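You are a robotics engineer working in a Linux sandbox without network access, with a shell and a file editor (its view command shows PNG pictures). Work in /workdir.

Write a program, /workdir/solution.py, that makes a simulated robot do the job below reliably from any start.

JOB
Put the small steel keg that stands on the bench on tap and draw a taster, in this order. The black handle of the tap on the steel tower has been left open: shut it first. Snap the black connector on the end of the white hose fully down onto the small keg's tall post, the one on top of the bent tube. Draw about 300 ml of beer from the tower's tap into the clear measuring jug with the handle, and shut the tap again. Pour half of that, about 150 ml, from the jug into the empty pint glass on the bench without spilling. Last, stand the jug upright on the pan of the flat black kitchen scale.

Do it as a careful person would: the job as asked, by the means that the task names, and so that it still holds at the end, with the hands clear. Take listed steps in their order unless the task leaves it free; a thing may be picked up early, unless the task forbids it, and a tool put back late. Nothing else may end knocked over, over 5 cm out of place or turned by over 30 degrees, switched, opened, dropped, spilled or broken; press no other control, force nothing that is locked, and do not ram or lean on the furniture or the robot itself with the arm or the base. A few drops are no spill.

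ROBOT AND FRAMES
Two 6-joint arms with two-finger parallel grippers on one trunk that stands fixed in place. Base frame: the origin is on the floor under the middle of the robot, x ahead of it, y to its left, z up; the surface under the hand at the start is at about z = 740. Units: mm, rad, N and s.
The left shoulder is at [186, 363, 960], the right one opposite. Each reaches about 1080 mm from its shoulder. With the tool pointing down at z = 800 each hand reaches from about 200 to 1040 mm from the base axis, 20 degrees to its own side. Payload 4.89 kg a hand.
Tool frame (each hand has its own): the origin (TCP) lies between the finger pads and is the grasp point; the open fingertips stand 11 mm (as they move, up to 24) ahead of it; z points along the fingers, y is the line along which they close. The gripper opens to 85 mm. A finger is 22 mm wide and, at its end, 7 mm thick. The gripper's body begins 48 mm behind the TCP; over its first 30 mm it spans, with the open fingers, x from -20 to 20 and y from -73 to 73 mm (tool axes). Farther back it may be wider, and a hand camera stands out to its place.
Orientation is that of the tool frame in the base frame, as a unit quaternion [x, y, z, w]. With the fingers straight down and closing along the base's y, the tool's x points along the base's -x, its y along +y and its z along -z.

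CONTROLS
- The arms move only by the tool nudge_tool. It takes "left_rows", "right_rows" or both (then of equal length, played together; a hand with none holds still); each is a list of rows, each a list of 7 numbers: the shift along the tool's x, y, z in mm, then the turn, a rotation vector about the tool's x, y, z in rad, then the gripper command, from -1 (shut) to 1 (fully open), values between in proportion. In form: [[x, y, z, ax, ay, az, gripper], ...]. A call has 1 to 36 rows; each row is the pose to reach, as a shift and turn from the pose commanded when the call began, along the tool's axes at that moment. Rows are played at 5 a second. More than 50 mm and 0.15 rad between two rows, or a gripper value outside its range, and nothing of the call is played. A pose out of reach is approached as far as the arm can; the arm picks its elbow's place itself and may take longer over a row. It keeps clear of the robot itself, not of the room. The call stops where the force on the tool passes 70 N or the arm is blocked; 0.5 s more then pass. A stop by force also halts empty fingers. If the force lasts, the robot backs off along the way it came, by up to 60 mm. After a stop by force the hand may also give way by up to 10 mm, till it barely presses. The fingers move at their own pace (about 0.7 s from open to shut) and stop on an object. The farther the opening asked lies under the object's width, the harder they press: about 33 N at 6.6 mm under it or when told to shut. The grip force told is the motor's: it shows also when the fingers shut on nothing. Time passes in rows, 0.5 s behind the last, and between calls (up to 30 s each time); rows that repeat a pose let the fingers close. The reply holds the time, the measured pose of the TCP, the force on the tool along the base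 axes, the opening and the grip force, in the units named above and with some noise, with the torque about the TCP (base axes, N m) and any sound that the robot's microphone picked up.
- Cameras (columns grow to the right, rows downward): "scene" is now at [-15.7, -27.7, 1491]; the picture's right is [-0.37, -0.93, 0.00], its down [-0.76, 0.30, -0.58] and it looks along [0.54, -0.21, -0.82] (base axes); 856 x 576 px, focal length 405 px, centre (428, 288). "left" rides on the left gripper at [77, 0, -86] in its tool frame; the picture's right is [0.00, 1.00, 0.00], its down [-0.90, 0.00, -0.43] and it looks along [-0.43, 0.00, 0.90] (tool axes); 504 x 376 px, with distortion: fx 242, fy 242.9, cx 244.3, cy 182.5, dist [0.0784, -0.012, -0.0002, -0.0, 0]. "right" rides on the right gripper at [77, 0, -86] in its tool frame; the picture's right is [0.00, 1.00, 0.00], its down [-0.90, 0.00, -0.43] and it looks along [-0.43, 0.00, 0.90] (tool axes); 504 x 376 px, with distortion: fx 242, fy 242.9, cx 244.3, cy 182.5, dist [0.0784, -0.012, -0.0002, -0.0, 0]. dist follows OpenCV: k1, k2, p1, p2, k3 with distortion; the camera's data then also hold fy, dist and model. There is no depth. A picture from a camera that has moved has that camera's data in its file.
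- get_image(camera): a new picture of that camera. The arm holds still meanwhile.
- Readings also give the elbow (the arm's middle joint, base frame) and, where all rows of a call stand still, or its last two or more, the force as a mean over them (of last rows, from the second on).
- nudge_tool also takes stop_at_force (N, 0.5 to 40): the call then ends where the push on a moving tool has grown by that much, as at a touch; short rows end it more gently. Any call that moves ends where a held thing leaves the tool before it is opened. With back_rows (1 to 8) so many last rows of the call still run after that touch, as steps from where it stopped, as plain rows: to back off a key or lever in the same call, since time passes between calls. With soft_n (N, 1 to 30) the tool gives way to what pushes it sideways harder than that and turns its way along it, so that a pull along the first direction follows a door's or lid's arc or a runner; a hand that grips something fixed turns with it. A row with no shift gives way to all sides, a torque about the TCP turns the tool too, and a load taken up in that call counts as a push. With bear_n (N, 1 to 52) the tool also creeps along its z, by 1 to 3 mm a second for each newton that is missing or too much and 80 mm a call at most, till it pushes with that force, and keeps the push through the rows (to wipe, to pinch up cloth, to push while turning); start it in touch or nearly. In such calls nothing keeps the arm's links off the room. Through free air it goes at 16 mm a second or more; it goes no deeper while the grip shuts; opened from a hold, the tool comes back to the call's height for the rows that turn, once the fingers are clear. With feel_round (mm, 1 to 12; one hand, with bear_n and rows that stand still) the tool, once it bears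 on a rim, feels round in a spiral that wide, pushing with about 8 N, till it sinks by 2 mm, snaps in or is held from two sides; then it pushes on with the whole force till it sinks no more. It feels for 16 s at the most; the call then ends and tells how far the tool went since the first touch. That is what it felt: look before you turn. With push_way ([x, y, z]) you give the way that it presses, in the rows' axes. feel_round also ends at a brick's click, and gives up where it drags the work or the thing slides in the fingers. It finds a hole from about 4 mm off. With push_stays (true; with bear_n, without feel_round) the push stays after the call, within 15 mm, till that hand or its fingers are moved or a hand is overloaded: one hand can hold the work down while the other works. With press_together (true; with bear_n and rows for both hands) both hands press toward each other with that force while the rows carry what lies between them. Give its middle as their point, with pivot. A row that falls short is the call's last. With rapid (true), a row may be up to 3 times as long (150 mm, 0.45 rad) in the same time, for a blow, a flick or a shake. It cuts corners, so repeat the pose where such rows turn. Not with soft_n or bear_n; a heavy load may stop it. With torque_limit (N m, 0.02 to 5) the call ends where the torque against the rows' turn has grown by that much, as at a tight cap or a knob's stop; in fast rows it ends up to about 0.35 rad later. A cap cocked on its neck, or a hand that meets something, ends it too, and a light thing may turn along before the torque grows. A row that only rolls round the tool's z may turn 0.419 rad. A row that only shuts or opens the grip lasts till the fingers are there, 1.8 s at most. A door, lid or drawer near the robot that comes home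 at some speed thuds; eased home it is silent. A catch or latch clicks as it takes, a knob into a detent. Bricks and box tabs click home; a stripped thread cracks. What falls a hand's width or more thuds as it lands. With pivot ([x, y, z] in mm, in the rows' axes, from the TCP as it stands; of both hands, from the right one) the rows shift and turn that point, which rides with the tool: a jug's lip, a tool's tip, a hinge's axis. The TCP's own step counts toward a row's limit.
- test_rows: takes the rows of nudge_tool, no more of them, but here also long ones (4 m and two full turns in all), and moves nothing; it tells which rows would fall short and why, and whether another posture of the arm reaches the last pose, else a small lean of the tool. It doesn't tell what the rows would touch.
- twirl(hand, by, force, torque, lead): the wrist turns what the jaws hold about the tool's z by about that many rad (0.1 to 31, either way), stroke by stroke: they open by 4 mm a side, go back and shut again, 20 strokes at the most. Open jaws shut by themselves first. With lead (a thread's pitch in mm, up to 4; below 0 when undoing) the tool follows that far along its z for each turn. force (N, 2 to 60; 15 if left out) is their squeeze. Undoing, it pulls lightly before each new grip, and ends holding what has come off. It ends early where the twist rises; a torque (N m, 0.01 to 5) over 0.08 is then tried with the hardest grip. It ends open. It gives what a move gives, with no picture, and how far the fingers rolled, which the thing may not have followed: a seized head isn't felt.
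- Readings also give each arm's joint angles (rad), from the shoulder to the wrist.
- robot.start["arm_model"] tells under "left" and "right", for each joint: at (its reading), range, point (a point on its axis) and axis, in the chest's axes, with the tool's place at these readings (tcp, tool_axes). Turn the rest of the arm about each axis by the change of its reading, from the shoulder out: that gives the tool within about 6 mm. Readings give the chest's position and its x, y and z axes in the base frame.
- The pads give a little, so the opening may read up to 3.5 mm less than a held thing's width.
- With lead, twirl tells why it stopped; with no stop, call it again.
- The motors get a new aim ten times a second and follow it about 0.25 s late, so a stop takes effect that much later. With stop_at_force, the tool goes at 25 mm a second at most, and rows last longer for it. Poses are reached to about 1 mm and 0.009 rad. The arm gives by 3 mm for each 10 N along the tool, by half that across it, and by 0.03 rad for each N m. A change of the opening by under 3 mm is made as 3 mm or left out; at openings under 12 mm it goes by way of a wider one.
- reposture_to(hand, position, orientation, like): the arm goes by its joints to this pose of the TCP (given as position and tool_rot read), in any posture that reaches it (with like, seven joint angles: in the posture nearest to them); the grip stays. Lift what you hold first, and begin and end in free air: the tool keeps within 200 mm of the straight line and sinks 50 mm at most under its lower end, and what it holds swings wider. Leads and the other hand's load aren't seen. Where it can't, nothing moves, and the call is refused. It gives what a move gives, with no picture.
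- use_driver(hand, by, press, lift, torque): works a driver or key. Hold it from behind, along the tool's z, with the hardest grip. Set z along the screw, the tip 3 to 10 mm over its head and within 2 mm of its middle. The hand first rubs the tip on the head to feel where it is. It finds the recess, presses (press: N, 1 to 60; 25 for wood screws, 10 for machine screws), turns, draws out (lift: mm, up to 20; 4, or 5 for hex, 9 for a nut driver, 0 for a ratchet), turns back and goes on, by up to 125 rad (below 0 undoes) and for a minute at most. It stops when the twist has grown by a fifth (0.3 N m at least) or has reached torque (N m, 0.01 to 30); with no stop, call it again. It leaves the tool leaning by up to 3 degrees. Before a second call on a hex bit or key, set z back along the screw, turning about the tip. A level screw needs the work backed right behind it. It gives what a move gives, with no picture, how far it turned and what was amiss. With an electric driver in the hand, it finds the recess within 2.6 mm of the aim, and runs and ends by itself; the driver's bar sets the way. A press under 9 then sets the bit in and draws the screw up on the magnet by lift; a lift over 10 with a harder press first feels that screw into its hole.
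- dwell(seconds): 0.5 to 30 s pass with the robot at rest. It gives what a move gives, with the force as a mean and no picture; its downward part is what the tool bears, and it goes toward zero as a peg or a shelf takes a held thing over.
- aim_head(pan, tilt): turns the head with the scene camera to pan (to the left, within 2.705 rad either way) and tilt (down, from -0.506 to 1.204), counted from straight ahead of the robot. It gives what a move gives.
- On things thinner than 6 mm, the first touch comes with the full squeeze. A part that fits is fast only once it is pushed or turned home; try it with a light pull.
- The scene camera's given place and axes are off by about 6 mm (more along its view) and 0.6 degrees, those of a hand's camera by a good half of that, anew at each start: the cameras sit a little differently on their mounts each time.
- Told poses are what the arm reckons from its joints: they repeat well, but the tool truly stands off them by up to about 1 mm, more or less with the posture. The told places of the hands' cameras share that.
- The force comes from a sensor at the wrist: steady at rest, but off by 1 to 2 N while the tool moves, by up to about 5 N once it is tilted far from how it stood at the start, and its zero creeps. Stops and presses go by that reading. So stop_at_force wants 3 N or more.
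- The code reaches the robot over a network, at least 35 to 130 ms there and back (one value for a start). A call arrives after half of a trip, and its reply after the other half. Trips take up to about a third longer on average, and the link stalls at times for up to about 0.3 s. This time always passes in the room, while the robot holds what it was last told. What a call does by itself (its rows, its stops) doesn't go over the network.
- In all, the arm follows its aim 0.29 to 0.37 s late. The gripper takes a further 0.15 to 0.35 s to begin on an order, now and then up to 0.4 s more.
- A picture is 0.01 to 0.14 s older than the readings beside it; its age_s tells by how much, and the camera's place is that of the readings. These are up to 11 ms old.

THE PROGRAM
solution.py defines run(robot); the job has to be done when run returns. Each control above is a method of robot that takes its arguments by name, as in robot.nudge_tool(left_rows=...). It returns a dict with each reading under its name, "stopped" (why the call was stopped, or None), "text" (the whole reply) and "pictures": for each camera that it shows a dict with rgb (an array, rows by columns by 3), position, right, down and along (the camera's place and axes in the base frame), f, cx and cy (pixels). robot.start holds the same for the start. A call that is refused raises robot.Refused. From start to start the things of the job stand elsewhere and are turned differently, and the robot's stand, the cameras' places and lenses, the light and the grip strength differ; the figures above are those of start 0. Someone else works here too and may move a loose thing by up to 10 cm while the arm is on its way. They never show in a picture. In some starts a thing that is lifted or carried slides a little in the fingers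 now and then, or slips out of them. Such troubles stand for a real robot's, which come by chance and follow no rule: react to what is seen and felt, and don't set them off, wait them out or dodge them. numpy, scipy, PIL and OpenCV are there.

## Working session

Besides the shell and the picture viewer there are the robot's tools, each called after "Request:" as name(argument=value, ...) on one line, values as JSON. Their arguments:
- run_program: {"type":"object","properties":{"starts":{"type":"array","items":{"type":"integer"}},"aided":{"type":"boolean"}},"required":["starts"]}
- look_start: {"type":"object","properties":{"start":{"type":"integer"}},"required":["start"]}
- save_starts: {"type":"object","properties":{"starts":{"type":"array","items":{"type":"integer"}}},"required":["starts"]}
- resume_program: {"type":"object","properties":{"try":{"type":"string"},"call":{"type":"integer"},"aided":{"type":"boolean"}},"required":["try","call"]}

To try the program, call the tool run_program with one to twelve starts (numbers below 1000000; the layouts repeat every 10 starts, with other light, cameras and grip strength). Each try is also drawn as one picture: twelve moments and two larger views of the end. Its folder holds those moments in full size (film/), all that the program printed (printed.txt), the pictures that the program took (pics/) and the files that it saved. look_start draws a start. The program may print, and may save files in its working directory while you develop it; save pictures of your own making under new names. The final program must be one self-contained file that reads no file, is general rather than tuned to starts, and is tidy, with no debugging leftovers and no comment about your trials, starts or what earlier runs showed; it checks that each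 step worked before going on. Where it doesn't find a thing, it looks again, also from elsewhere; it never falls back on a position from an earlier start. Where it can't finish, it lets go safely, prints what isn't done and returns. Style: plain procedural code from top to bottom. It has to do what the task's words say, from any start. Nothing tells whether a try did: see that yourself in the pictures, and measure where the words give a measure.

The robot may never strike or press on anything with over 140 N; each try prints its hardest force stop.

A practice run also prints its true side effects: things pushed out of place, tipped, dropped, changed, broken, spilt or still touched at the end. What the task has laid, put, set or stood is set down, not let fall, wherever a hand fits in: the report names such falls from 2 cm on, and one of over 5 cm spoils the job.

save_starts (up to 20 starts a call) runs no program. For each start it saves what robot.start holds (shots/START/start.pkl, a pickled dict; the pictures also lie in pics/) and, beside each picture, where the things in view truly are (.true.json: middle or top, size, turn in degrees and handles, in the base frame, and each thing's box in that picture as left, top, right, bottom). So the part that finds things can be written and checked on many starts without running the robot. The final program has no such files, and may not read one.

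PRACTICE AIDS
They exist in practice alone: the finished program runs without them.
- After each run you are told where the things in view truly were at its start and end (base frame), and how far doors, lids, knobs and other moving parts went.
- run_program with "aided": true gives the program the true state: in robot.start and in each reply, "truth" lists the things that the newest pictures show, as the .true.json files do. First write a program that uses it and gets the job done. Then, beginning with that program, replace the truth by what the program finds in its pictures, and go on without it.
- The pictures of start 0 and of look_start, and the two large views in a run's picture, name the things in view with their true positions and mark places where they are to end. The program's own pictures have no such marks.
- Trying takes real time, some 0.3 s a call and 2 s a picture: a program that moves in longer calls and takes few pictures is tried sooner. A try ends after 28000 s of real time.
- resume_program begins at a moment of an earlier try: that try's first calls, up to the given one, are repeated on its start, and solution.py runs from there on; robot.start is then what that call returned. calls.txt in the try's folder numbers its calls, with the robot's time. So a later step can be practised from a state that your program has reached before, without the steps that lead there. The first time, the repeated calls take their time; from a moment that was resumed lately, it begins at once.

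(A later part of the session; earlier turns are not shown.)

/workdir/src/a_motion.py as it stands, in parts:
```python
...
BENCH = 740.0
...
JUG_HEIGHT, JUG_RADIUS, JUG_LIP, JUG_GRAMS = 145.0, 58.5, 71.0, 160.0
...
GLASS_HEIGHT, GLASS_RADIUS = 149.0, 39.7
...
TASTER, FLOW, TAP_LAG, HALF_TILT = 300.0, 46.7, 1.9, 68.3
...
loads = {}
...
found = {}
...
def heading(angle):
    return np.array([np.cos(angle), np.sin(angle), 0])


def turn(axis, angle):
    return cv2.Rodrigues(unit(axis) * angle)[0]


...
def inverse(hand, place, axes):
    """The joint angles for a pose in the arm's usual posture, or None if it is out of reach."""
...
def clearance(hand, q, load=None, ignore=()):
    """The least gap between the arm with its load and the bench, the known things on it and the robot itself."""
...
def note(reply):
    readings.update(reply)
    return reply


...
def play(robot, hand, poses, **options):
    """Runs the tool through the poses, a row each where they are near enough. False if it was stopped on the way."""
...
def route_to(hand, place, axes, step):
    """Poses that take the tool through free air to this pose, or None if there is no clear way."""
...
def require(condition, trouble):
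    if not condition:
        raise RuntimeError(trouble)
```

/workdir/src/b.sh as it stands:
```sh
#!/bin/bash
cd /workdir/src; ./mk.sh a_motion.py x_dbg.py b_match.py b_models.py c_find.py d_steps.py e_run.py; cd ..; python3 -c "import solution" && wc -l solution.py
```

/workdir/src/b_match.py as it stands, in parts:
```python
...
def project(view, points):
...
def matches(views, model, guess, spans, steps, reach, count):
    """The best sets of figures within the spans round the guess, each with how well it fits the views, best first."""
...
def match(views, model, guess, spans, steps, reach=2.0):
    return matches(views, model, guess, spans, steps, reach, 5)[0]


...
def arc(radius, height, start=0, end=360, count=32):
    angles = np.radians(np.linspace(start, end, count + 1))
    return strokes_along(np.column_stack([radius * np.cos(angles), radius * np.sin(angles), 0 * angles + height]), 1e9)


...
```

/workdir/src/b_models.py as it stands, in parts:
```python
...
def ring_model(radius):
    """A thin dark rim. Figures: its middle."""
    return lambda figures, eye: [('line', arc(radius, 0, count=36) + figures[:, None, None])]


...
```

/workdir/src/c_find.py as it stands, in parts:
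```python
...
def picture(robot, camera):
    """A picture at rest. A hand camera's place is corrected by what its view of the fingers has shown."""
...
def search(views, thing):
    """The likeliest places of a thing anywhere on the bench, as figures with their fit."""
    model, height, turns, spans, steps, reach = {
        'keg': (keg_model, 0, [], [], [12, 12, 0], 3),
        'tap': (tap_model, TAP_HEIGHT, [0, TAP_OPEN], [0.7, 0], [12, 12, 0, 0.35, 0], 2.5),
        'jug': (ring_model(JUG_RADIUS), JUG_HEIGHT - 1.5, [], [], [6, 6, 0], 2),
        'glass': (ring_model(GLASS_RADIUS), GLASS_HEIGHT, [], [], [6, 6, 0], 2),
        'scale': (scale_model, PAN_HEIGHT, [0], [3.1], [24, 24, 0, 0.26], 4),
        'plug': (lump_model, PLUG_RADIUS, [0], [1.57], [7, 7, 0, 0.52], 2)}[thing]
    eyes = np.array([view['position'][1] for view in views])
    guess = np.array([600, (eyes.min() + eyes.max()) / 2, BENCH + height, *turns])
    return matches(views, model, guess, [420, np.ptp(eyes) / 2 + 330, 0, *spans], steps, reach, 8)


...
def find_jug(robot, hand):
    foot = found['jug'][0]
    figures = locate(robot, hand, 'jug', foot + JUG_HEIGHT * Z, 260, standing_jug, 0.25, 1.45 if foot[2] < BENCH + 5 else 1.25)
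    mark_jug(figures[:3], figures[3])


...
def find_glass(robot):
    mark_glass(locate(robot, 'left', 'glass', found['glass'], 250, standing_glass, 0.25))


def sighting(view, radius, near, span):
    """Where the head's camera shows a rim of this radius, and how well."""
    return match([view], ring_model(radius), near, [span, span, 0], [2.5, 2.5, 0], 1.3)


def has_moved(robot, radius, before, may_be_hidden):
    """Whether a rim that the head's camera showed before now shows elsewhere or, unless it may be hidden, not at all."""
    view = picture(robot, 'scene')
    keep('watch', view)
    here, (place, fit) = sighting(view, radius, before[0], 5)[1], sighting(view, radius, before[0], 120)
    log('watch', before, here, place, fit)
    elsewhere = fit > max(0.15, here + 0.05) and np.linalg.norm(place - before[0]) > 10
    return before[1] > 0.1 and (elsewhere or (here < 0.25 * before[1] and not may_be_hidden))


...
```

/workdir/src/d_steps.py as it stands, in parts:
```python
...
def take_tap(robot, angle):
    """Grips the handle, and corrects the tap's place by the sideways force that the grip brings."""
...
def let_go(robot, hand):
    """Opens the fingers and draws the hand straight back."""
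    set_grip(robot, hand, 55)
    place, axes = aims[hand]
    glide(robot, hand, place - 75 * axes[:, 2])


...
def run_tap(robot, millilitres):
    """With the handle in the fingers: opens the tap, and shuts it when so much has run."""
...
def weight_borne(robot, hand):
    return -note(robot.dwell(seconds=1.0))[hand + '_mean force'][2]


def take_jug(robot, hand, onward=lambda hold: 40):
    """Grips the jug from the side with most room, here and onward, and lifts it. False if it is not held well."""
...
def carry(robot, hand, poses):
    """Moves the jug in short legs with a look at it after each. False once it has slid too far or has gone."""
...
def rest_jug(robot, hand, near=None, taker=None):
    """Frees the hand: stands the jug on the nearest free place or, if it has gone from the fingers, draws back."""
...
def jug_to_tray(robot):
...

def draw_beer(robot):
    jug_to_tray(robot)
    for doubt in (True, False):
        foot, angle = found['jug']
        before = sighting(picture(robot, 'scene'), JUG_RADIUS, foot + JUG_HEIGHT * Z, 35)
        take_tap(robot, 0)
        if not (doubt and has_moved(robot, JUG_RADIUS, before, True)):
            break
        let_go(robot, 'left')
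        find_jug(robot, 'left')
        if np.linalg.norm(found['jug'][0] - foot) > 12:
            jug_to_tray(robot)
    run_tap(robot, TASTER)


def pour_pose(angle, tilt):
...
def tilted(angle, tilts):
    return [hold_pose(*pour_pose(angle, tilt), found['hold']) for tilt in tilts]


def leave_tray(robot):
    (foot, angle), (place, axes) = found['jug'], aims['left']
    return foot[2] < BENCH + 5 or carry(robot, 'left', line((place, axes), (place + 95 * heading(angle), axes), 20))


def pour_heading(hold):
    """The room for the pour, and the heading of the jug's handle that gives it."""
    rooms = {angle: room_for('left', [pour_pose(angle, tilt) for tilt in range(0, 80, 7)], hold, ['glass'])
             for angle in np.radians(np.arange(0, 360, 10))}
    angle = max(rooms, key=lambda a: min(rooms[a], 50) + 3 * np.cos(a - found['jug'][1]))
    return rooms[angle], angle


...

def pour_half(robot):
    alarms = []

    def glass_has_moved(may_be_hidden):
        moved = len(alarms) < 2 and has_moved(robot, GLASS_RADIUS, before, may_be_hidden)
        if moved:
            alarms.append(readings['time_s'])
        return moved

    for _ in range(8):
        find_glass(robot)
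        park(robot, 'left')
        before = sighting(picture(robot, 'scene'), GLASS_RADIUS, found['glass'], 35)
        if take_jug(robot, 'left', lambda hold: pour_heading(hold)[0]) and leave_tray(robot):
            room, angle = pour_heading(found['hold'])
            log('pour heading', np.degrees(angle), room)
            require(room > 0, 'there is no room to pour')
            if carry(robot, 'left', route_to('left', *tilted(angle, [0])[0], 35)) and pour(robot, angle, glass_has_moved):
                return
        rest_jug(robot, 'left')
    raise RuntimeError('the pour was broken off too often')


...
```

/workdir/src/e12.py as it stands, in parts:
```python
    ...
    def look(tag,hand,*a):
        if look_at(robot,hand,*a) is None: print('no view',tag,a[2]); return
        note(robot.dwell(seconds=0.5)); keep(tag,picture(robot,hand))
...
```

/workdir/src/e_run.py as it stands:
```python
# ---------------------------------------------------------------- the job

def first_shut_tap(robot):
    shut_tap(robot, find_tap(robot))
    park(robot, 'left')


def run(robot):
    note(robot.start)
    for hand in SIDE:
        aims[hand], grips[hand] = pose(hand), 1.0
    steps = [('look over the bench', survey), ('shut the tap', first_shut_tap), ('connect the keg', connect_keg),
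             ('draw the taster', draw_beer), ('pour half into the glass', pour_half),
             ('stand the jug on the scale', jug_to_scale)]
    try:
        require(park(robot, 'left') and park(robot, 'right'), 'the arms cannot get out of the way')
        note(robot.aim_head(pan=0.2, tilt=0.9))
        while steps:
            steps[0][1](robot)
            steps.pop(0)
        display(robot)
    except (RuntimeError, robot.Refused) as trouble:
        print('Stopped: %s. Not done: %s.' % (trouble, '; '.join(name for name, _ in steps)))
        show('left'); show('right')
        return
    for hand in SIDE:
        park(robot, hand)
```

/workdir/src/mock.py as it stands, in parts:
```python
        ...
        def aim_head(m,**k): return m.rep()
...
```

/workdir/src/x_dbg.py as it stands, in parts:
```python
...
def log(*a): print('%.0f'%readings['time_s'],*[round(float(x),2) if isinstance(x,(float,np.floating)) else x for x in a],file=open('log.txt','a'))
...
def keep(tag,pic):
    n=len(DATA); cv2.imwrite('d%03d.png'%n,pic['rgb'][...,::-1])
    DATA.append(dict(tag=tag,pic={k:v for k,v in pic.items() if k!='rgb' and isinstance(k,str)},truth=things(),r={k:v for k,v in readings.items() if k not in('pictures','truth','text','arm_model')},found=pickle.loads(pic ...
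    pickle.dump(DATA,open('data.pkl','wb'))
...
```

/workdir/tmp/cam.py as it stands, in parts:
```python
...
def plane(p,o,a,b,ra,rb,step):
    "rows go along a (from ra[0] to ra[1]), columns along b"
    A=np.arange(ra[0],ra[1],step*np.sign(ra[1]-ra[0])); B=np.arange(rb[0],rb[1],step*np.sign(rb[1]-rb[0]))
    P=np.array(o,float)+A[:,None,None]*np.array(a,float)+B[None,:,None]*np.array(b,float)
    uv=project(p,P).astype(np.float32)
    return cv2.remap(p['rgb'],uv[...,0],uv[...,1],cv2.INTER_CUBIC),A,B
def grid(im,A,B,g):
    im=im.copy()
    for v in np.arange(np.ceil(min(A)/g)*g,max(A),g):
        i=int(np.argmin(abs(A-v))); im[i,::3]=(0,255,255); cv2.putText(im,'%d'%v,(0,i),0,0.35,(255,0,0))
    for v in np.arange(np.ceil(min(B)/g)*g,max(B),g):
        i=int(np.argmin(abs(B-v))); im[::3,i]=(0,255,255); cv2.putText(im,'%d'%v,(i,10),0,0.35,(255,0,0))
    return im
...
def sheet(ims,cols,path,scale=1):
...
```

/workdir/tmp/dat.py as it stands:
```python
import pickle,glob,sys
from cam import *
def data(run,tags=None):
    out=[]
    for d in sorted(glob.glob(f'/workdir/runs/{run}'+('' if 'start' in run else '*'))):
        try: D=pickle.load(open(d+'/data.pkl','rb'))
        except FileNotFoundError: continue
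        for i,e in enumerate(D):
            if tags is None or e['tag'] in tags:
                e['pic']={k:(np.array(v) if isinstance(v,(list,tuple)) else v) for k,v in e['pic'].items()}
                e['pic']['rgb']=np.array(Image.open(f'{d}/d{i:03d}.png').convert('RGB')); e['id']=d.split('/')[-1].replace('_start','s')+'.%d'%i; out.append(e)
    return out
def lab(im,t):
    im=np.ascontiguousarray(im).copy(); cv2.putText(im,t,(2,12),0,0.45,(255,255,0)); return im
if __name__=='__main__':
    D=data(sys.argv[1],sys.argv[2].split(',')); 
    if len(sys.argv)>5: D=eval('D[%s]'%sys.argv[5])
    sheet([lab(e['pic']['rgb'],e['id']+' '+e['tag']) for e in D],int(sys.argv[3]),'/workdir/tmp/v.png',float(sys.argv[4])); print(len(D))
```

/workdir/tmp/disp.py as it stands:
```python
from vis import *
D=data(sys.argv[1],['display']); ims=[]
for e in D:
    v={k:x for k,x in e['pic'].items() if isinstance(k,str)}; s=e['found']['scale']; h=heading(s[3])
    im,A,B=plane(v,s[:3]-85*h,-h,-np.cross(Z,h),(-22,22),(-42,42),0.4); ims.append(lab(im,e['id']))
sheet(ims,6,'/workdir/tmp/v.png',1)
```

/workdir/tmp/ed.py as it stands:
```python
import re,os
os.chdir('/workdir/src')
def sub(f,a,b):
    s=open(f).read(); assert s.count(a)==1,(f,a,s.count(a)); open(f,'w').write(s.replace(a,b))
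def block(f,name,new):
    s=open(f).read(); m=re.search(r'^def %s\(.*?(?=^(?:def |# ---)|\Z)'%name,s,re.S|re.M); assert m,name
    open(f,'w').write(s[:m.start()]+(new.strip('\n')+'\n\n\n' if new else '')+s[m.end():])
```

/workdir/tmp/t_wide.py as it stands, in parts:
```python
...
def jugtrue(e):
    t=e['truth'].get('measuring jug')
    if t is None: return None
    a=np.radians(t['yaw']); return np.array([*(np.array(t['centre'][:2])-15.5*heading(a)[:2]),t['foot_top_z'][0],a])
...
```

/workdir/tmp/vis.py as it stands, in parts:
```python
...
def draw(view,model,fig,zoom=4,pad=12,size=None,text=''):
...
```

View /workdir/tmp/v.png

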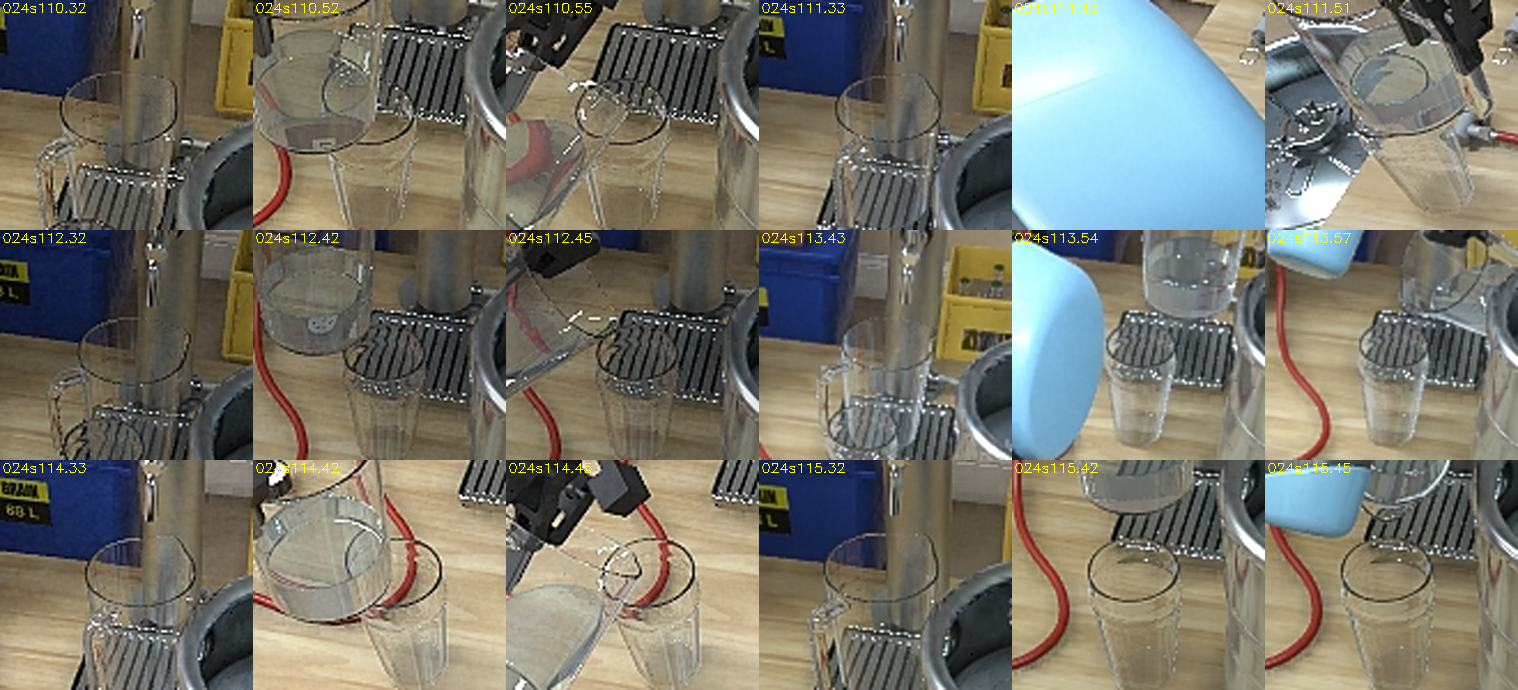

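```bash
cd /workdir/tmp; python3 - <<'EOF'
from ed import *
block('c_find.py','sighting','')
block('c_find.py','has_moved','''
def rim_is_there(robot, radius, rim):
    """Whether the left hand's camera shows a rim of this radius where it was thought to be."""
    view = picture(robot, 'left')
    keep('watch', view)
    place, fit = match([view], ring_model(radius), rim, [12, 12, 0], [2, 2, 0], 2.5)
    log('watch', place - rim, fit)
    return fit > 0.1 and np.linalg.norm(place - rim) < 9
''')
sub('c_find.py',"standing_glass, 0.25))","standing_glass, 0.35))")
sub('c_find.py','''    eyes = np.array([view['position'][1] for view in views])
    guess = np.array([600, (eyes.min() + eyes.max()) / 2, BENCH + height, *turns])
    return matches(views, model, guess, [420, np.ptp(eyes) / 2 + 330, 0, *spans], steps, reach, 8)''',
'''    eyes = np.array([view['position'][1] for view in views])
    guess = np.array([580, (eyes.min() + eyes.max()) / 2, BENCH + height, *turns])
    return matches(views, model, guess, [400, np.ptp(eyes) / 2 + 220, 0, *spans], steps, reach, 8)''')
block('d_steps.py','draw_beer','''
def draw_beer(robot):
    find_glass(robot)
    jug_to_tray(robot)
    foot = found['jug'][0]
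    take_tap(robot, 0)
    if not rim_is_there(robot, JUG_RADIUS, foot + (JUG_HEIGHT - 1.5) * Z):
        let_go(robot, 'left')
        rim_is_there(robot, JUG_RADIUS, foot + (JUG_HEIGHT - 1.5) * Z)
        find_jug(robot, 'left')
        if np.linalg.norm(found['jug'][0] - foot) > 12:
            jug_to_tray(robot)
        take_tap(robot, 0)
    run_tap(robot, TASTER)
''')
block('d_steps.py','pour','''
def glass_is_there(robot, angle):
    """Holds the jug aside, near where the pour begins, so that the hand's camera sees the glass past it."""
    start, looks = inverse('left', *tilted(angle, [0])[0]), []
    for height in (190, 270):
        for swing in np.arange(24) * np.pi / 12:
            axes = turn(Z, swing) @ found['hold'][1]
            place = found['glass'] - axes @ [-0.8 * height, 45 * found['side'], height]
            q = inverse('left', place, axes)
            if clearance('left', q, loads['left']) > 30:
                looks.append((np.abs(q - start).sum() + height / 100, place, axes))
    return (bool(looks) and carry(robot, 'left', route_to('left', *min(looks, key=lambda look: look[0])[1:], 35))
            and rim_is_there(robot, GLASS_RADIUS, found['glass']))


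def pour(robot, angle):
    """Tilts the jug over the glass until only half of the taster can stay in it. False if that was broken off."""
    tilt, done = 0, False
    for goal in (25, 50, 56, 60, 63, 66, HALF_TILT):
        tilts, tilt = np.linspace(tilt, goal, 6)[1:], goal
        if not carry(robot, 'left', tilted(angle, tilts)):
            break
    else:
        log('hold', [weight_borne(robot, 'left') for _ in range(8)])
        done = True
    play(robot, 'left', tilted(angle, np.linspace(tilt, 0, int(tilt / 4) + 2)[1:]))
    return done
''')
block('d_steps.py','pour_half','''
def pour_half(robot):
    for attempt in range(8):
        find_glass(robot)
        if take_jug(robot, 'left', lambda hold: pour_heading(hold)[0]) and leave_tray(robot):
            room, angle = pour_heading(found['hold'])
            log('pour heading', np.degrees(angle), room)
            require(room > 0, 'there is no room to pour')
            if ((glass_is_there(robot, angle) or 1)
                    and carry(robot, 'left', route_to('left', *tilted(angle, [0])[0], 35)) and (1 or pour(robot, angle))):
                return
        rest_jug(robot, 'left')
    raise RuntimeError('the pour was broken off too often')
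''')
sub('e_run.py',"        note(robot.aim_head(pan=0.2, tilt=0.9))\n","")
EOF
../src/b.sh
```

```text
1472 solution.py
```

Request:
run_program(starts=[116,117,118,119,123,121], aided=true)

```text
start 116: the program ran to its end; ended at 403 s after 218 calls; force stops 0; side effects: none; picture: runs/025_start116/film.png
truly, at the start (base frame, mm): tap handle middle [788.0, 150.0, 1074.0], turned to 32.0 degrees (shut 0.0, open 32.0); small keg beer post middle [480.0, -70.0, 1194.0], turned to 0.0 degrees (shut 0.0, open 180.0); measuring jug middle [271.0, 222.0, 812.0], turned -61.0 degrees; pint glass middle [619.0, 170.0, 815.0], turned -136.0 degrees; kitchen scale pan top [358.0, -470.0, 758.0], turned -90.0 degrees; small keg clamp swing bolt middle [507.0, -91.0, 1057.0], turned to 0.1 degrees (shut 0.0, open 95.0); small keg gas post middle [516.0, -32.0, 1081.0], turned to 0.0 degrees (shut 0.0, open 180.0); small keg clamp middle [492.0, -45.0, 1057.0], turned -98.0 degrees; small keg clamp wing nut middle [538.0, -96.0, 1057.0], turned to 4.8 degrees (shut 0.0, open 2520.0); small keg clamp jaw middle [530.0, -48.0, 1057.0], turned to -0.2 degrees (shut 0.0, open 115.0); small keg cap middle [508.0, -45.0, 983.0], turned 0.0 degrees
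truly, at the end (base frame, mm): tap handle middle [820.0, 150.0, 1083.0], turned to 0.0 degrees (shut 0.0, open 32.0); small keg beer post middle [480.0, -70.0, 1194.0], turned to 0.0 degrees (shut 0.0, open 180.0); measuring jug middle [354.0, -454.0, 830.0], turned 106.0 degrees; pint glass middle [619.0, 170.0, 815.0], turned -136.0 degrees; kitchen scale pan top [358.0, -470.0, 758.0], turned -90.0 degrees; black beer disconnect middle [465.0, -84.0, 1213.0], turned -137.0 degrees; black beer disconnect collar middle [479.0, -71.0, 1200.0], slid to -0.0 (shut 0.0, open 4.0)
truly, parts that move: tap handle turns from 0 (shut) to 32 (open) degrees: 32 at the start, -0 to 32 on the way, 0 at the end; small keg beer post turns from 0 (shut) to 180 (open) degrees: 0 at the start, 0 to 0 on the way, 0 at the end; small keg clamp swing bolt turns from 0 (shut) to 95 (open) degrees: 0.1 at the start, 0.1 to 0.2 on the way, 0.2 at the end; small keg gas post turns from 0 (shut) to 180 (open) degrees: 0 at the start, 0 to 0 on the way, 0 at the end; small keg clamp wing nut turns from 0 (shut) to 2520 (open) degrees: 4.8 at the start, 4.8 to 5.2 on the way, 5.2 at the end; small keg clamp jaw turns from 0 (shut) to 115 (open) degrees: -0.2 at the start, -0.2 to -0.2 on the way, -0.2 at the end; regulator knob turns from 0 (shut) to 300 (open) degrees: 0 at the start, 0 to 0 on the way, 0 at the end; gas bottle valve turns from 0 (shut) to 270 (open) degrees: 0 at the start, 0 to 0 on the way, 0 at the end

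start 117: the program ran to its end; ended at 418 s after 225 calls; force stops 0; side effects: none; picture: runs/025_start117/film.png
truly, at the start (base frame, mm): tap handle middle [838.0, 150.0, 1074.0], turned to 32.0 degrees (shut 0.0, open 32.0); small keg beer post middle [530.0, -70.0, 1194.0], turned to 0.0 degrees (shut 0.0, open 180.0); measuring jug middle [302.0, 342.0, 812.0], turned 78.0 degrees; pint glass middle [522.0, 216.0, 815.0], turned 162.0 degrees; kitchen scale pan top [408.0, -470.0, 758.0], turned -90.0 degrees; small keg gas post middle [566.0, -32.0, 1081.0], turned to 0.0 degrees (shut 0.0, open 180.0); small keg clamp middle [542.0, -45.0, 1057.0], turned -98.0 degrees; small keg clamp swing bolt middle [557.0, -91.0, 1057.0], turned to 0.1 degrees (shut 0.0, open 95.0); small keg clamp jaw middle [580.0, -48.0, 1057.0], turned to -0.2 degrees (shut 0.0, open 115.0); small keg clamp wing nut middle [588.0, -96.0, 1057.0], turned to 4.8 degrees (shut 0.0, open 2520.0); small keg cap middle [558.0, -45.0, 983.0], turned 0.0 degrees
truly, at the end (base frame, mm): tap handle middle [870.0, 150.0, 1083.0], turned to 0.0 degrees (shut 0.0, open 32.0); small keg beer post middle [530.0, -70.0, 1194.0], turned to 0.0 degrees (shut 0.0, open 180.0); measuring jug middle [395.0, -463.0, 830.0], turned 149.0 degrees; pint glass middle [522.0, 216.0, 815.0], turned 162.0 degrees; kitchen scale pan top [408.0, -470.0, 758.0], turned -90.0 degrees; black beer disconnect middle [512.0, -79.0, 1213.0], turned -160.0 degrees; black beer disconnect collar middle [529.0, -71.0, 1200.0], slid to -0.0 (shut 0.0, open 4.0)
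truly, parts that move: tap handle turns from 0 (shut) to 32 (open) degrees: 32 at the start, -0 to 32 on the way, 0 at the end; small keg beer post turns from 0 (shut) to 180 (open) degrees: 0 at the start, 0 to 0 on the way, 0 at the end; small keg gas post turns from 0 (shut) to 180 (open) degrees: 0 at the start, 0 to 0 on the way, 0 at the end; small keg clamp swing bolt turns from 0 (shut) to 95 (open) degrees: 0.1 at the start, 0.1 to 0.2 on the way, 0.2 at the end; small keg clamp jaw turns from 0 (shut) to 115 (open) degrees: -0.2 at the start, -0.2 to -0.2 on the way, -0.2 at the end; small keg clamp wing nut turns from 0 (shut) to 2520 (open) degrees: 4.8 at the start, 4.8 to 5.3 on the way, 5.3 at the end; regulator knob turns from 0 (shut) to 300 (open) degrees: 0 at the start, 0 to 0 on the way, 0 at the end; grey gas disconnect collar slides from 0 (shut) to 4 (open) mm: -0 at the start, -0 to -0 on the way, -0 at the end

start 118: the program ran to its end; ended at 315 s after 161 calls; force stops 0; side effects: none; picture: runs/025_start118/film.png
truly, at the start (base frame, mm): tap handle middle [838.0, 150.0, 1074.0], turned to 32.0 degrees (shut 0.0, open 32.0); small keg beer post middle [530.0, -70.0, 1194.0], turned to 0.0 degrees (shut 0.0, open 180.0); measuring jug middle [400.0, 184.0, 812.0], turned -90.0 degrees; pint glass middle [680.0, 378.0, 815.0], turned -13.0 degrees; kitchen scale pan top [408.0, -470.0, 758.0], turned -90.0 degrees; small keg clamp swing bolt middle [557.0, -91.0, 1057.0], turned to 0.1 degrees (shut 0.0, open 95.0); small keg clamp middle [542.0, -45.0, 1057.0], turned -98.0 degrees; small keg gas post middle [566.0, -32.0, 1081.0], turned to 0.0 degrees (shut 0.0, open 180.0); small keg clamp wing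 nut middle [588.0, -96.0, 1057.0], turned to 4.8 degrees (shut 0.0, open 2520.0); small keg clamp jaw middle [580.0, -48.0, 1057.0], turned to -0.2 degrees (shut 0.0, open 115.0); small keg cap middle [558.0, -45.0, 983.0], turned 0.0 degrees
truly, at the end (base frame, mm): tap handle middle [870.0, 150.0, 1083.0], turned to 0.0 degrees (shut 0.0, open 32.0); small keg beer post middle [530.0, -70.0, 1194.0], turned to 0.0 degrees (shut 0.0, open 180.0); measuring jug middle [793.0, 155.0, 830.0], turned 171.0 degrees; pint glass middle [680.0, 378.0, 815.0], turned -13.0 degrees; kitchen scale pan top [408.0, -470.0, 758.0], turned -90.0 degrees; small keg clamp jaw middle [580.0, -48.0, 1057.0], turned to -0.2 degrees (shut 0.0, open 115.0); small keg gas post middle [566.0, -32.0, 1081.0], turned to 0.0 degrees (shut 0.0, open 180.0); small keg cap middle [558.0, -45.0, 983.0], turned 0.0 degrees; small keg clamp middle [542.0, -45.0, 1057.0], turned -98.0 degrees; small keg clamp wing nut middle [588.0, -96.0, 1057.0], turned to 5.5 degrees (shut 0.0, open 2520.0); beer line middle [655.0, -80.0, 910.0]; small keg clamp swing bolt middle [557.0, -91.0, 1057.0], turned to 0.2 degrees (shut 0.0, open 95.0); small keg middle [559.0, -45.0, 898.0], turned 0.0 degrees; black beer disconnect collar middle [529.0, -71.0, 1200.0], slid to -0.0 (shut 0.0, open 4.0); drip tray grate middle [815.0, 150.0, 751.0], turned -90.0 degrees; drip tray middle [815.0, 150.0, 750.0], turned -90.0 degrees
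truly, parts that move: tap handle turns from 0 (shut) to 32 (open) degrees: 32 at the start, -0 to 32 on the way, 0 at the end; small keg beer post turns from 0 (shut) to 180 (open) degrees: 0 at the start, 0 to 0 on the way, 0 at the end; small keg clamp swing bolt turns from 0 (shut) to 95 (open) degrees: 0.1 at the start, 0.1 to 0.2 on the way, 0.2 at the end; small keg gas post turns from 0 (shut) to 180 (open) degrees: 0 at the start, 0 to 0 on the way, 0 at the end; small keg clamp wing nut turns from 0 (shut) to 2520 (open) degrees: 4.8 at the start, 4.8 to 5.5 on the way, 5.5 at the end; small keg clamp jaw turns from 0 (shut) to 115 (open) degrees: -0.2 at the start, -0.2 to -0.2 on the way, -0.2 at the end; regulator knob turns from 0 (shut) to 300 (open) degrees: 0 at the start, 0 to 0 on the way, 0 at the end; bleeder pull ring slides from 0 (shut) to 5 (open) mm: -0 at the start, -0 to -0 on the way, -0 at the end
Stopped: there is no way to the jug. Not done: pour half into the glass; stand the jug on the scale.

start 119: the program ran to its end; ended at 391 s after 216 calls; force stops 0; side effects: none; picture: runs/025_start119/film.png
truly, at the start (base frame, mm): tap handle middle [788.0, 150.0, 1074.0], turned to 32.0 degrees (shut 0.0, open 32.0); small keg beer post middle [480.0, -70.0, 1194.0], turned to 0.0 degrees (shut 0.0, open 180.0); measuring jug middle [301.0, 327.0, 812.0], turned 11.0 degrees; pint glass middle [440.0, 464.0, 815.0], turned -6.0 degrees; kitchen scale pan top [358.0, -470.0, 758.0], turned -90.0 degrees; small keg gas post middle [516.0, -32.0, 1081.0], turned to 0.0 degrees (shut 0.0, open 180.0); small keg clamp swing bolt middle [507.0, -91.0, 1057.0], turned to 0.1 degrees (shut 0.0, open 95.0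); small keg clamp middle [492.0, -45.0, 1057.0], turned -98.0 degrees; small keg clamp wing nut middle [538.0, -96.0, 1057.0], turned to 4.8 degrees (shut 0.0, open 2520.0); small keg clamp jaw middle [530.0, -48.0, 1057.0], turned to -0.2 degrees (shut 0.0, open 115.0); small keg cap middle [508.0, -45.0, 983.0], turned 0.0 degrees
truly, at the end (base frame, mm): tap handle middle [820.0, 150.0, 1083.0], turned to 0.0 degrees (shut 0.0, open 32.0); small keg beer post middle [480.0, -70.0, 1194.0], turned to 0.0 degrees (shut 0.0, open 180.0); measuring jug middle [343.0, -468.0, 830.0], turned 163.0 degrees; pint glass middle [440.0, 464.0, 815.0], turned -6.0 degrees; kitchen scale pan top [358.0, -470.0, 758.0], turned -90.0 degrees; black beer disconnect middle [463.0, -81.0, 1213.0], turned -151.0 degrees; black beer disconnect collar middle [479.0, -71.0, 1200.0], slid to -0.0 (shut 0.0, open 4.0)
truly, parts that move: tap handle turns from 0 (shut) to 32 (open) degrees: 32 at the start, -0 to 32 on the way, 0 at the end; small keg beer post turns from 0 (shut) to 180 (open) degrees: 0 at the start, 0 to 0 on the way, 0 at the end; small keg gas post turns from 0 (shut) to 180 (open) degrees: 0 at the start, 0 to 0 on the way, 0 at the end; small keg clamp swing bolt turns from 0 (shut) to 95 (open) degrees: 0.1 at the start, 0.1 to 0.2 on the way, 0.2 at the end; small keg clamp wing nut turns from 0 (shut) to 2520 (open) degrees: 4.8 at the start, 4.8 to 5.3 on the way, 5.3 at the end; small keg clamp jaw turns from 0 (shut) to 115 (open) degrees: -0.2 at the start, -0.2 to -0.2 on the way, -0.2 at the end; regulator knob turns from 0 (shut) to 300 (open) degrees: 0 at the start, 0 to 0 on the way, 0 at the end; gas bottle valve turns from 0 (shut) to 270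 (open) degrees: 0 at the start, 0 to 0 on the way, 0 at the end

start 123: the program ran to its end; ended at 518 s after 280 calls; force stops 0; side effects: none; picture: runs/025_start123/film.png
truly, at the start (base frame, mm): tap handle middle [888.0, 100.0, 1074.0], turned to 32.0 degrees (shut 0.0, open 32.0); small keg beer post middle [580.0, -120.0, 1194.0], turned to 0.0 degrees (shut 0.0, open 180.0); measuring jug middle [363.0, 298.0, 812.0], turned 36.0 degrees; pint glass middle [709.0, 122.0, 815.0], turned -29.0 degrees; kitchen scale pan top [458.0, -520.0, 758.0], turned -90.0 degrees; small keg gas post middle [616.0, -81.0, 1081.0], turned to 0.0 degrees (shut 0.0, open 180.0); small keg clamp middle [592.0, -95.0, 1057.0], turned -98.0 degrees; small keg clamp swing bolt middle [607.0, -141.0, 1057.0], turned to 0.1 degrees (shut 0.0, open 95.0); small keg clamp wing nut middle [638.0, -146.0, 1057.0], turned to 4.8 degrees (shut 0.0, open 2520.0); small keg clamp jaw middle [630.0, -98.0, 1057.0], turned to -0.2 degrees (shut 0.0, open 115.0)
truly, at the end (base frame, mm): tap handle middle [920.0, 100.0, 1083.0], turned to 0.0 degrees (shut 0.0, open 32.0); small keg beer post middle [580.0, -120.0, 1194.0], turned to 0.0 degrees (shut 0.0, open 180.0); measuring jug middle [458.0, -535.0, 830.0], turned -90.0 degrees; pint glass middle [709.0, 122.0, 815.0], turned -29.0 degrees; kitchen scale pan top [458.0, -520.0, 758.0], turned -90.0 degrees; black beer disconnect middle [561.0, -127.0, 1213.0], turned -170.0 degrees; black beer disconnect collar middle [579.0, -121.0, 1200.0], slid to -0.0 (shut 0.0, open 4.0)
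truly, parts that move: tap handle turns from 0 (shut) to 32 (open) degrees: 32 at the start, -0 to 32 on the way, 0 at the end; small keg beer post turns from 0 (shut) to 180 (open) degrees: 0 at the start, 0 to 0 on the way, 0 at the end; small keg gas post turns from 0 (shut) to 180 (open) degrees: 0 at the start, 0 to 0 on the way, 0 at the end; small keg clamp swing bolt turns from 0 (shut) to 95 (open) degrees: 0.1 at the start, 0.1 to 0.2 on the way, 0.2 at the end; small keg clamp wing nut turns from 0 (shut) to 2520 (open) degrees: 4.8 at the start, 4.8 to 5.5 on the way, 5.5 at the end; small keg clamp jaw turns from 0 (shut) to 115 (open) degrees: -0.2 at the start, -0.2 to -0.2 on the way, -0.2 at the end; grey gas disconnect collar slides from 0 (shut) to 4 (open) mm: -0 at the start, -0 to -0 on the way, -0 at the end; black beer disconnect collar slides from 0 (shut) to 4 (open) mm: -0 at the start, -0 to -0 on the way, -0 at the end

start 121: the program ran to its end; ended at 437 s after 227 calls; force stops 0; side effects: none; picture: runs/025_start121/film.png
truly, at the start (base frame, mm): tap handle middle [788.0, 150.0, 1074.0], turned to 32.0 degrees (shut 0.0, open 32.0); small keg beer post middle [480.0, -70.0, 1194.0], turned to 0.0 degrees (shut 0.0, open 180.0); measuring jug middle [295.0, 171.0, 812.0], turned -3.0 degrees; pint glass middle [437.0, 501.0, 815.0], turned 180.0 degrees; kitchen scale pan top [358.0, -470.0, 758.0], turned -90.0 degrees; small keg gas post middle [516.0, -32.0, 1081.0], turned to 0.0 degrees (shut 0.0, open 180.0); small keg clamp middle [492.0, -45.0, 1057.0], turned -98.0 degrees; small keg clamp swing bolt middle [507.0, -91.0, 1057.0], turned to 0.1 degrees (shut 0.0, open 95.0); small keg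 clamp wing nut middle [538.0, -96.0, 1057.0], turned to 4.8 degrees (shut 0.0, open 2520.0); small keg clamp jaw middle [530.0, -48.0, 1057.0], turned to -0.2 degrees (shut 0.0, open 115.0); small keg cap middle [508.0, -45.0, 983.0], turned 0.0 degrees
truly, at the end (base frame, mm): tap handle middle [820.0, 150.0, 1083.0], turned to -0.0 degrees (shut 0.0, open 32.0); small keg beer post middle [480.0, -70.0, 1194.0], turned to 0.0 degrees (shut 0.0, open 180.0); measuring jug middle [340.0, -465.0, 830.0], turned 164.0 degrees; pint glass middle [437.0, 501.0, 815.0], turned 180.0 degrees; kitchen scale pan top [358.0, -470.0, 758.0], turned -90.0 degrees; black beer disconnect middle [463.0, -81.0, 1213.0], turned -150.0 degrees; black beer disconnect collar middle [479.0, -71.0, 1200.0], slid to -0.0 (shut 0.0, open 4.0)
truly, parts that move: tap handle turns from 0 (shut) to 32 (open) degrees: 32 at the start, -0 to 32 on the way, -0 at the end; small keg beer post turns from 0 (shut) to 180 (open) degrees: 0 at the start, 0 to 0 on the way, 0 at the end; small keg gas post turns from 0 (shut) to 180 (open) degrees: 0 at the start, 0 to 0 on the way, 0 at the end; small keg clamp swing bolt turns from 0 (shut) to 95 (open) degrees: 0.1 at the start, 0.1 to 0.2 on the way, 0.2 at the end; small keg clamp wing nut turns from 0 (shut) to 2520 (open) degrees: 4.8 at the start, 4.8 to 5.3 on the way, 5.3 at the end; small keg clamp jaw turns from 0 (shut) to 115 (open) degrees: -0.2 at the start, -0.2 to -0.2 on the way, -0.2 at the end; regulator knob turns from 0 (shut) to 300 (open) degrees: 0 at the start, 0 to 0 on the way, 0 at the end; gas bottle valve turns from 0 (shut) to 270 (open) degrees: 0 at the start, 0 to 0 on the way, 0 at the end
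```

```bash
cd /workdir/tmp; python3 disp.py 025; cp v.png v2.png; grep -E "watch|flow time|contents|final|here|tray head" ../runs/025_*/log.txt | cut -c13-200; tail -22 ../runs/025_start118/log.txt | cut -c1-220
```

```text
start116/log.txt:209 here {1: 76.26315554462258, -1: 76.26315554462258} onward [40, 40]
start116/log.txt:228 contents 117.27
start116/log.txt:228 tray heading 130.65
start116/log.txt:265 watch [-0.36  1.67  0.  ] 0.16
start116/log.txt:274 flow time 6.5
start116/log.txt:291 here {1: 21.45032343035998, -1: -15.518547315349522} onward [25.12354165233417, 39.22453798179015]
start116/log.txt:313 contents 360.9
start116/log.txt:323 watch [-0.94 -0.64  0.  ] 0.29
start116/log.txt:354 here {1: 33.29603374935766, -1: 33.29603374935766} onward [40, 40]
start116/log.txt:372 contents 327.26
start116/log.txt:394 final (array([ 357.57, -470.51,  758.  ,    1.86]), 0.4260404109954834)
start117/log.txt:214 here {1: 29.11536569229122, -1: 29.11536569229122} onward [40, 40]
start117/log.txt:230 contents 52.03
start117/log.txt:230 tray heading 160.06
start117/log.txt:261 watch [ 0.81 -3.27  0.  ] 0.05
start117/log.txt:266 watch [-1.04 -0.35  0.  ] 0.17
start117/log.txt:293 flow time 6.6
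start117/log.txt:310 here {1: 20.678872996076144, -1: 20.67887299607613} onward [52.536347834231904, 73.85768797661733]
start117/log.txt:333 contents 367.01
start117/log.txt:341 watch [ 0.8 -1.8  0. ] 0.17
start117/log.txt:371 here {1: 50.052195333020336, -1: -inf} onward [40, 40]
start117/log.txt:387 contents 374.15
start117/log.txt:410 final (array([ 407.46, -470.46,  758.  ,    2.59]), 0.48063987493515015)
start118/log.txt:217 here {1: 12.461880811449532, -1: 26.965559039077192} onward [40, 40]
start118/log.txt:234 contents 42.85
start118/log.txt:234 tray heading 170.15
start118/log.txt:264 watch [  2.47 -11.27   0.  ] 0.05
start118/log.txt:269 watch [-3.16 -3.1   0.  ] 0.17
start118/log.txt:296 flow time 6.6
start118/log.txt:315 here {1: -inf, -1: -inf} onward [43.81358387224242, 53.104942157121855]
start119/log.txt:209 here {1: 45.21920543705738, -1: 45.21920543705738} onward [40, 40]
start119/log.txt:225 contents 23.49
start119/log.txt:225 tray heading 160.32
start119/log.txt:255 watch [ 1.89 -6.59  0.  ] 0.12
start119/log.txt:264 flow time 6.5
start119/log.txt:282 here {1: 21.33380631729213, -1: 21.33380631729213} onward [62.80699218601782, 62.80699218601782]
start119/log.txt:305 contents 370.07
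start119/log.txt:312 watch [ 2.05 -1.    0.  ] 0.13
start119/log.txt:343 here {1: 36.653486417694324, -1: 36.653486417694324} onward [40, 40]
start119/log.txt:359 contents 341.53
start119/log.txt:382 final (array([ 358.72, -474.19,  758.  ,    2.83]), 0.5464993715286255)
start121/log.txt:220 here {1: 68.69745089048584, -1: 38.25830181366135} onward [40, 40]
start121/log.txt:237 contents 35.72
start121/log.txt:237 tray heading 160.22
start121/log.txt:271 watch [  6.7 -10.9   0. ] 0.06
start121/log.txt:276 watch [-1.85 -0.39  0.  ] 0.2
start121/log.txt:304 flow time 6.6
start121/log.txt:323 here {1: 21.031812014794788, -1: 21.031812014794788} onward [51.83705324599424, 51.83705324599424]
start121/log.txt:346 contents 337.45
start121/log.txt:353 watch [ 2.53 -1.7   0.  ] 0.17
start121/log.txt:386 here {1: 33.34870648423146, -1: 33.34870648423146} onward [40, 40]
start121/log.txt:404 contents 384.34
start121/log.txt:428 final (array([ 352.75, -471.09,  758.  ,    2.87]), 0.5474724769592285)
start123/log.txt:282 here {1: 87.0, -1: 87.0} onward [40, 40]
start123/log.txt:298 contents 65.28
start123/log.txt:298 tray heading 130.44
start123/log.txt:329 watch [-1.35  0.87  0.  ] 0.13
start123/log.txt:338 flow time 6.5
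start123/log.txt:354 here {1: 18.139797043723533, -1: -13.712530474710697} onward [31.117692272807652, 11.415385787070932]
start123/log.txt:375 contents 323.18
start123/log.txt:387 watch [3.49 2.01 0.  ] 0.1
start123/log.txt:406 here {1: 75.50873993029995, -1: 14.529980392827554} onward [31.156891593374638, 11.476172337634608]
start123/log.txt:423 contents 379.25
start123/log.txt:429 watch [3.56 1.89 0.  ] 0.32
start123/log.txt:468 here {1: 32.531866313270314, -1: 63.87085877429715} onward [40, 40]
start123/log.txt:485 contents 241.63
start123/log.txt:510 final (array([ 457.47, -520.14,  758.  ,    4.71]), 0.5156668424606323)
217 here {1: 12.461880811449532, -1: 26.965559039077192} onward [40, 40]
222 jugnear [-0.4   0.67  0.  ] 0.82
232 held [ 1.5  -0.1  -0.25  0.   -0.02  0.  ] 0.81
234 contents 42.85
234 tray heading 170.15
236 held [ 1.6  -0.04  0.1   0.   -0.04  0.  ] 0.68
239 held [ 1.74  0.07  0.11  0.   -0.02  0.  ] 0.42
241 held [ 1.56 -0.1  -0.14  0.   -0.01  0.  ] 0.54
245 set p [730.7, 165.2, 871.4] F [0.7, 0.1, 0.7] w 49.2 row 8 (left hand):  changed  
251 jugnear [2.16 1.05 0.  ] 0.51
263 tap shift [-0.   0.6  0. ] 18.8
264 watch [  2.47 -11.27   0.  ] 0.05
269 watch [-3.16 -3.1   0.  ] 0.17
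275 jug [809.46 153.13 903.  ] [808.44 153.24 758.     0.02] 0.31
288 tap shift [-0.    0.46  0.  ] 18.8
296 flow time 6.6
304 tapangle [ 868.09  149.71 1023.19    0.     -0.01] 0.67
308 glass [678.56 376.33 889.  ] [678.34 376.22 889.  ] 0.83
315 jug [808.44 153.24 903.  ] [808.3  153.07 758.     0.  ] 0.29
315 here {1: -inf, -1: -inf} onward [43.81358387224242, 53.104942157121855]
315  p [737.6, 112.2, 1057.5] F [-0.2, 0.5, -1.6] w 74.8  
315  p [331.0, -430.2, 1329.8] F [-0.4, -0.1, 0.2] w 54.8  
```

View /workdir/tmp/v2.png

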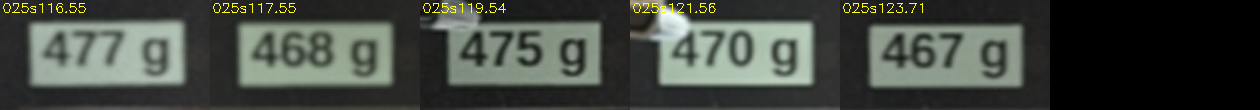

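```bash
cd /workdir/tmp; cat > t_w2.py <<'EOF'
from vis import *
def PV(e): return {k:x for k,x in e['pic'].items() if isinstance(k,str)}
ims=[]
for e in data('025',['watch']):
    v=PV(e); glass=e['r']['left_width']>40 and e['r']['left_width']<53
    g,r=(e['found']['glass'],39.7) if glass else (e['found']['jug'][0]+143.5*Z,58.5)
    im=v['rgb'].copy()
    for a in project(v,arc(r+7,0,count=16)[:,0]+g): cv2.circle(im,tuple(a.astype(int)),1,(0,255,0),-1)
    c=project(v,g[None])[0].astype(int)
    im=im[:200,110:400]
    ims.append((glass,lab(im,e['id'])))
e=[e for e in data('025_start118',['jug'])][-1]; v=PV(e)
ims.append((True,cv2.resize(draw(v,jug_model,[808,153,758,2.97],pad=60,size=400),(290,200))))
sheet([i for g,i in ims if not g]+[i for g,i in ims if g],5,'/workdir/tmp/v.png',1.1)
EOF
python3 t_w2.py
```

```text
(no output)
```

View /workdir/tmp/v.png

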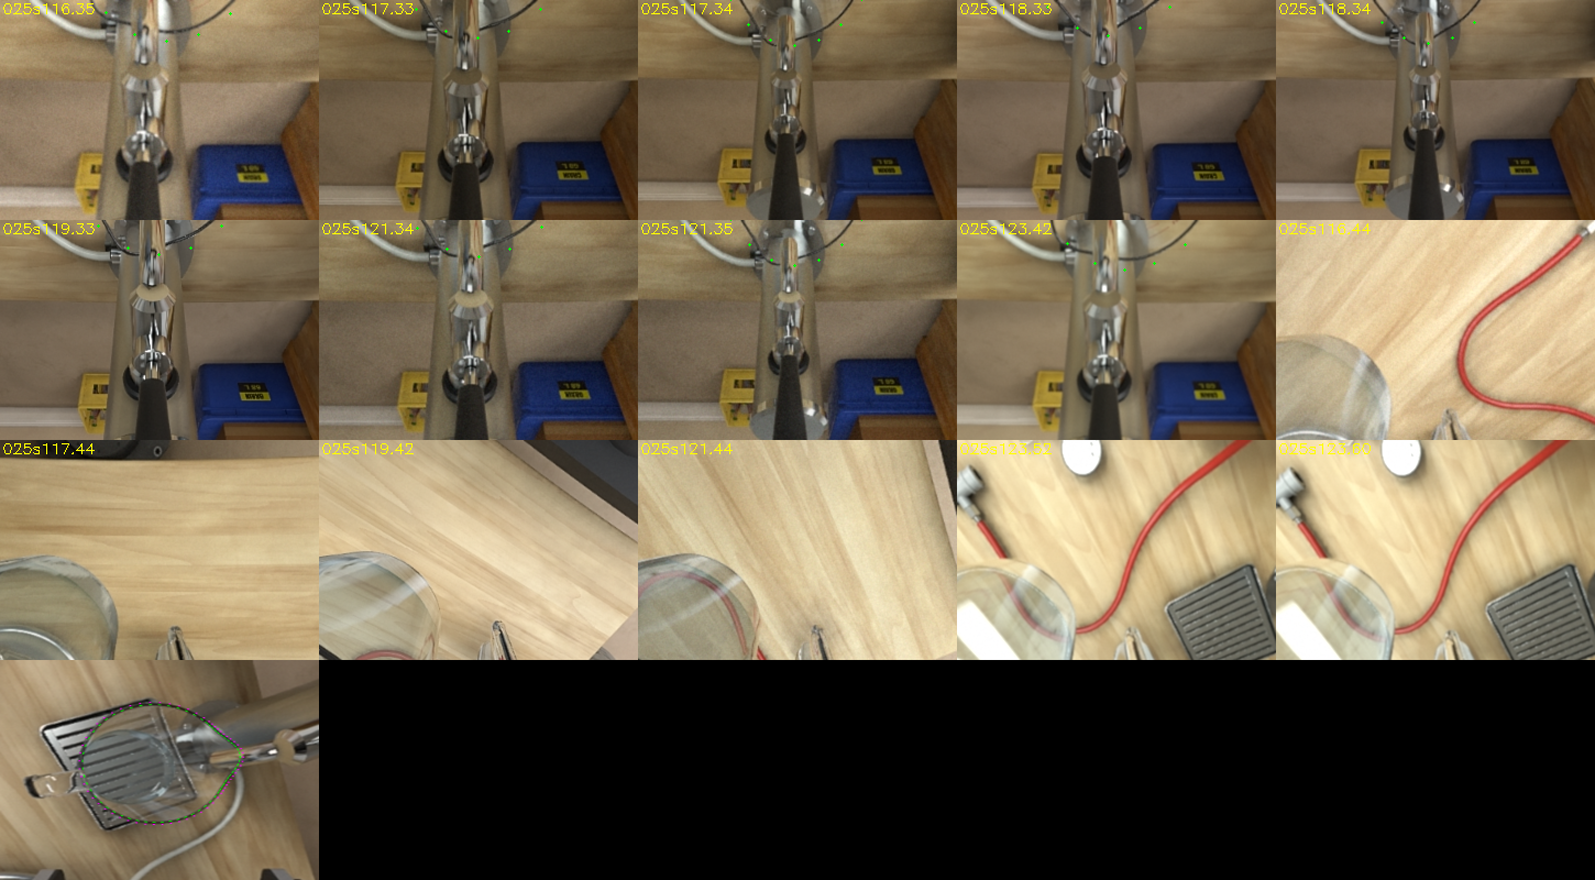

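```bash
cd /workdir/tmp; cat > t_h.py <<'EOF'
from vis import *
from t_wide import jugtrue
def PV(e): return {k:x for k,x in e['pic'].items() if isinstance(k,str)}
D=[e for e in data('02[345]',['jug']) if jugtrue(e) is not None]
ims=[]; seen=set()
for e in D:
    t=jugtrue(e); key=(e['id'].split('.')[0][-3:],int(t[0]//20))
    if key in seen: continue
    seen.add(key); v=PV(e)
    f,s=match([v],jug_model,t,[6,6,0,0.1],[1.5,1.5,0,0.04])
    im,A,B=plane(v,f[:3]+128*Z,heading(f[3]),heading(f[3]+np.pi/2),(45,125),(-30,30),0.4); ims.append(lab(grid(im,A,B,20),e['id'][4:]))
sheet(ims[:30],10,'/workdir/tmp/v.png',1)
EOF
python3 t_h.py
```

```text
(no output)
```

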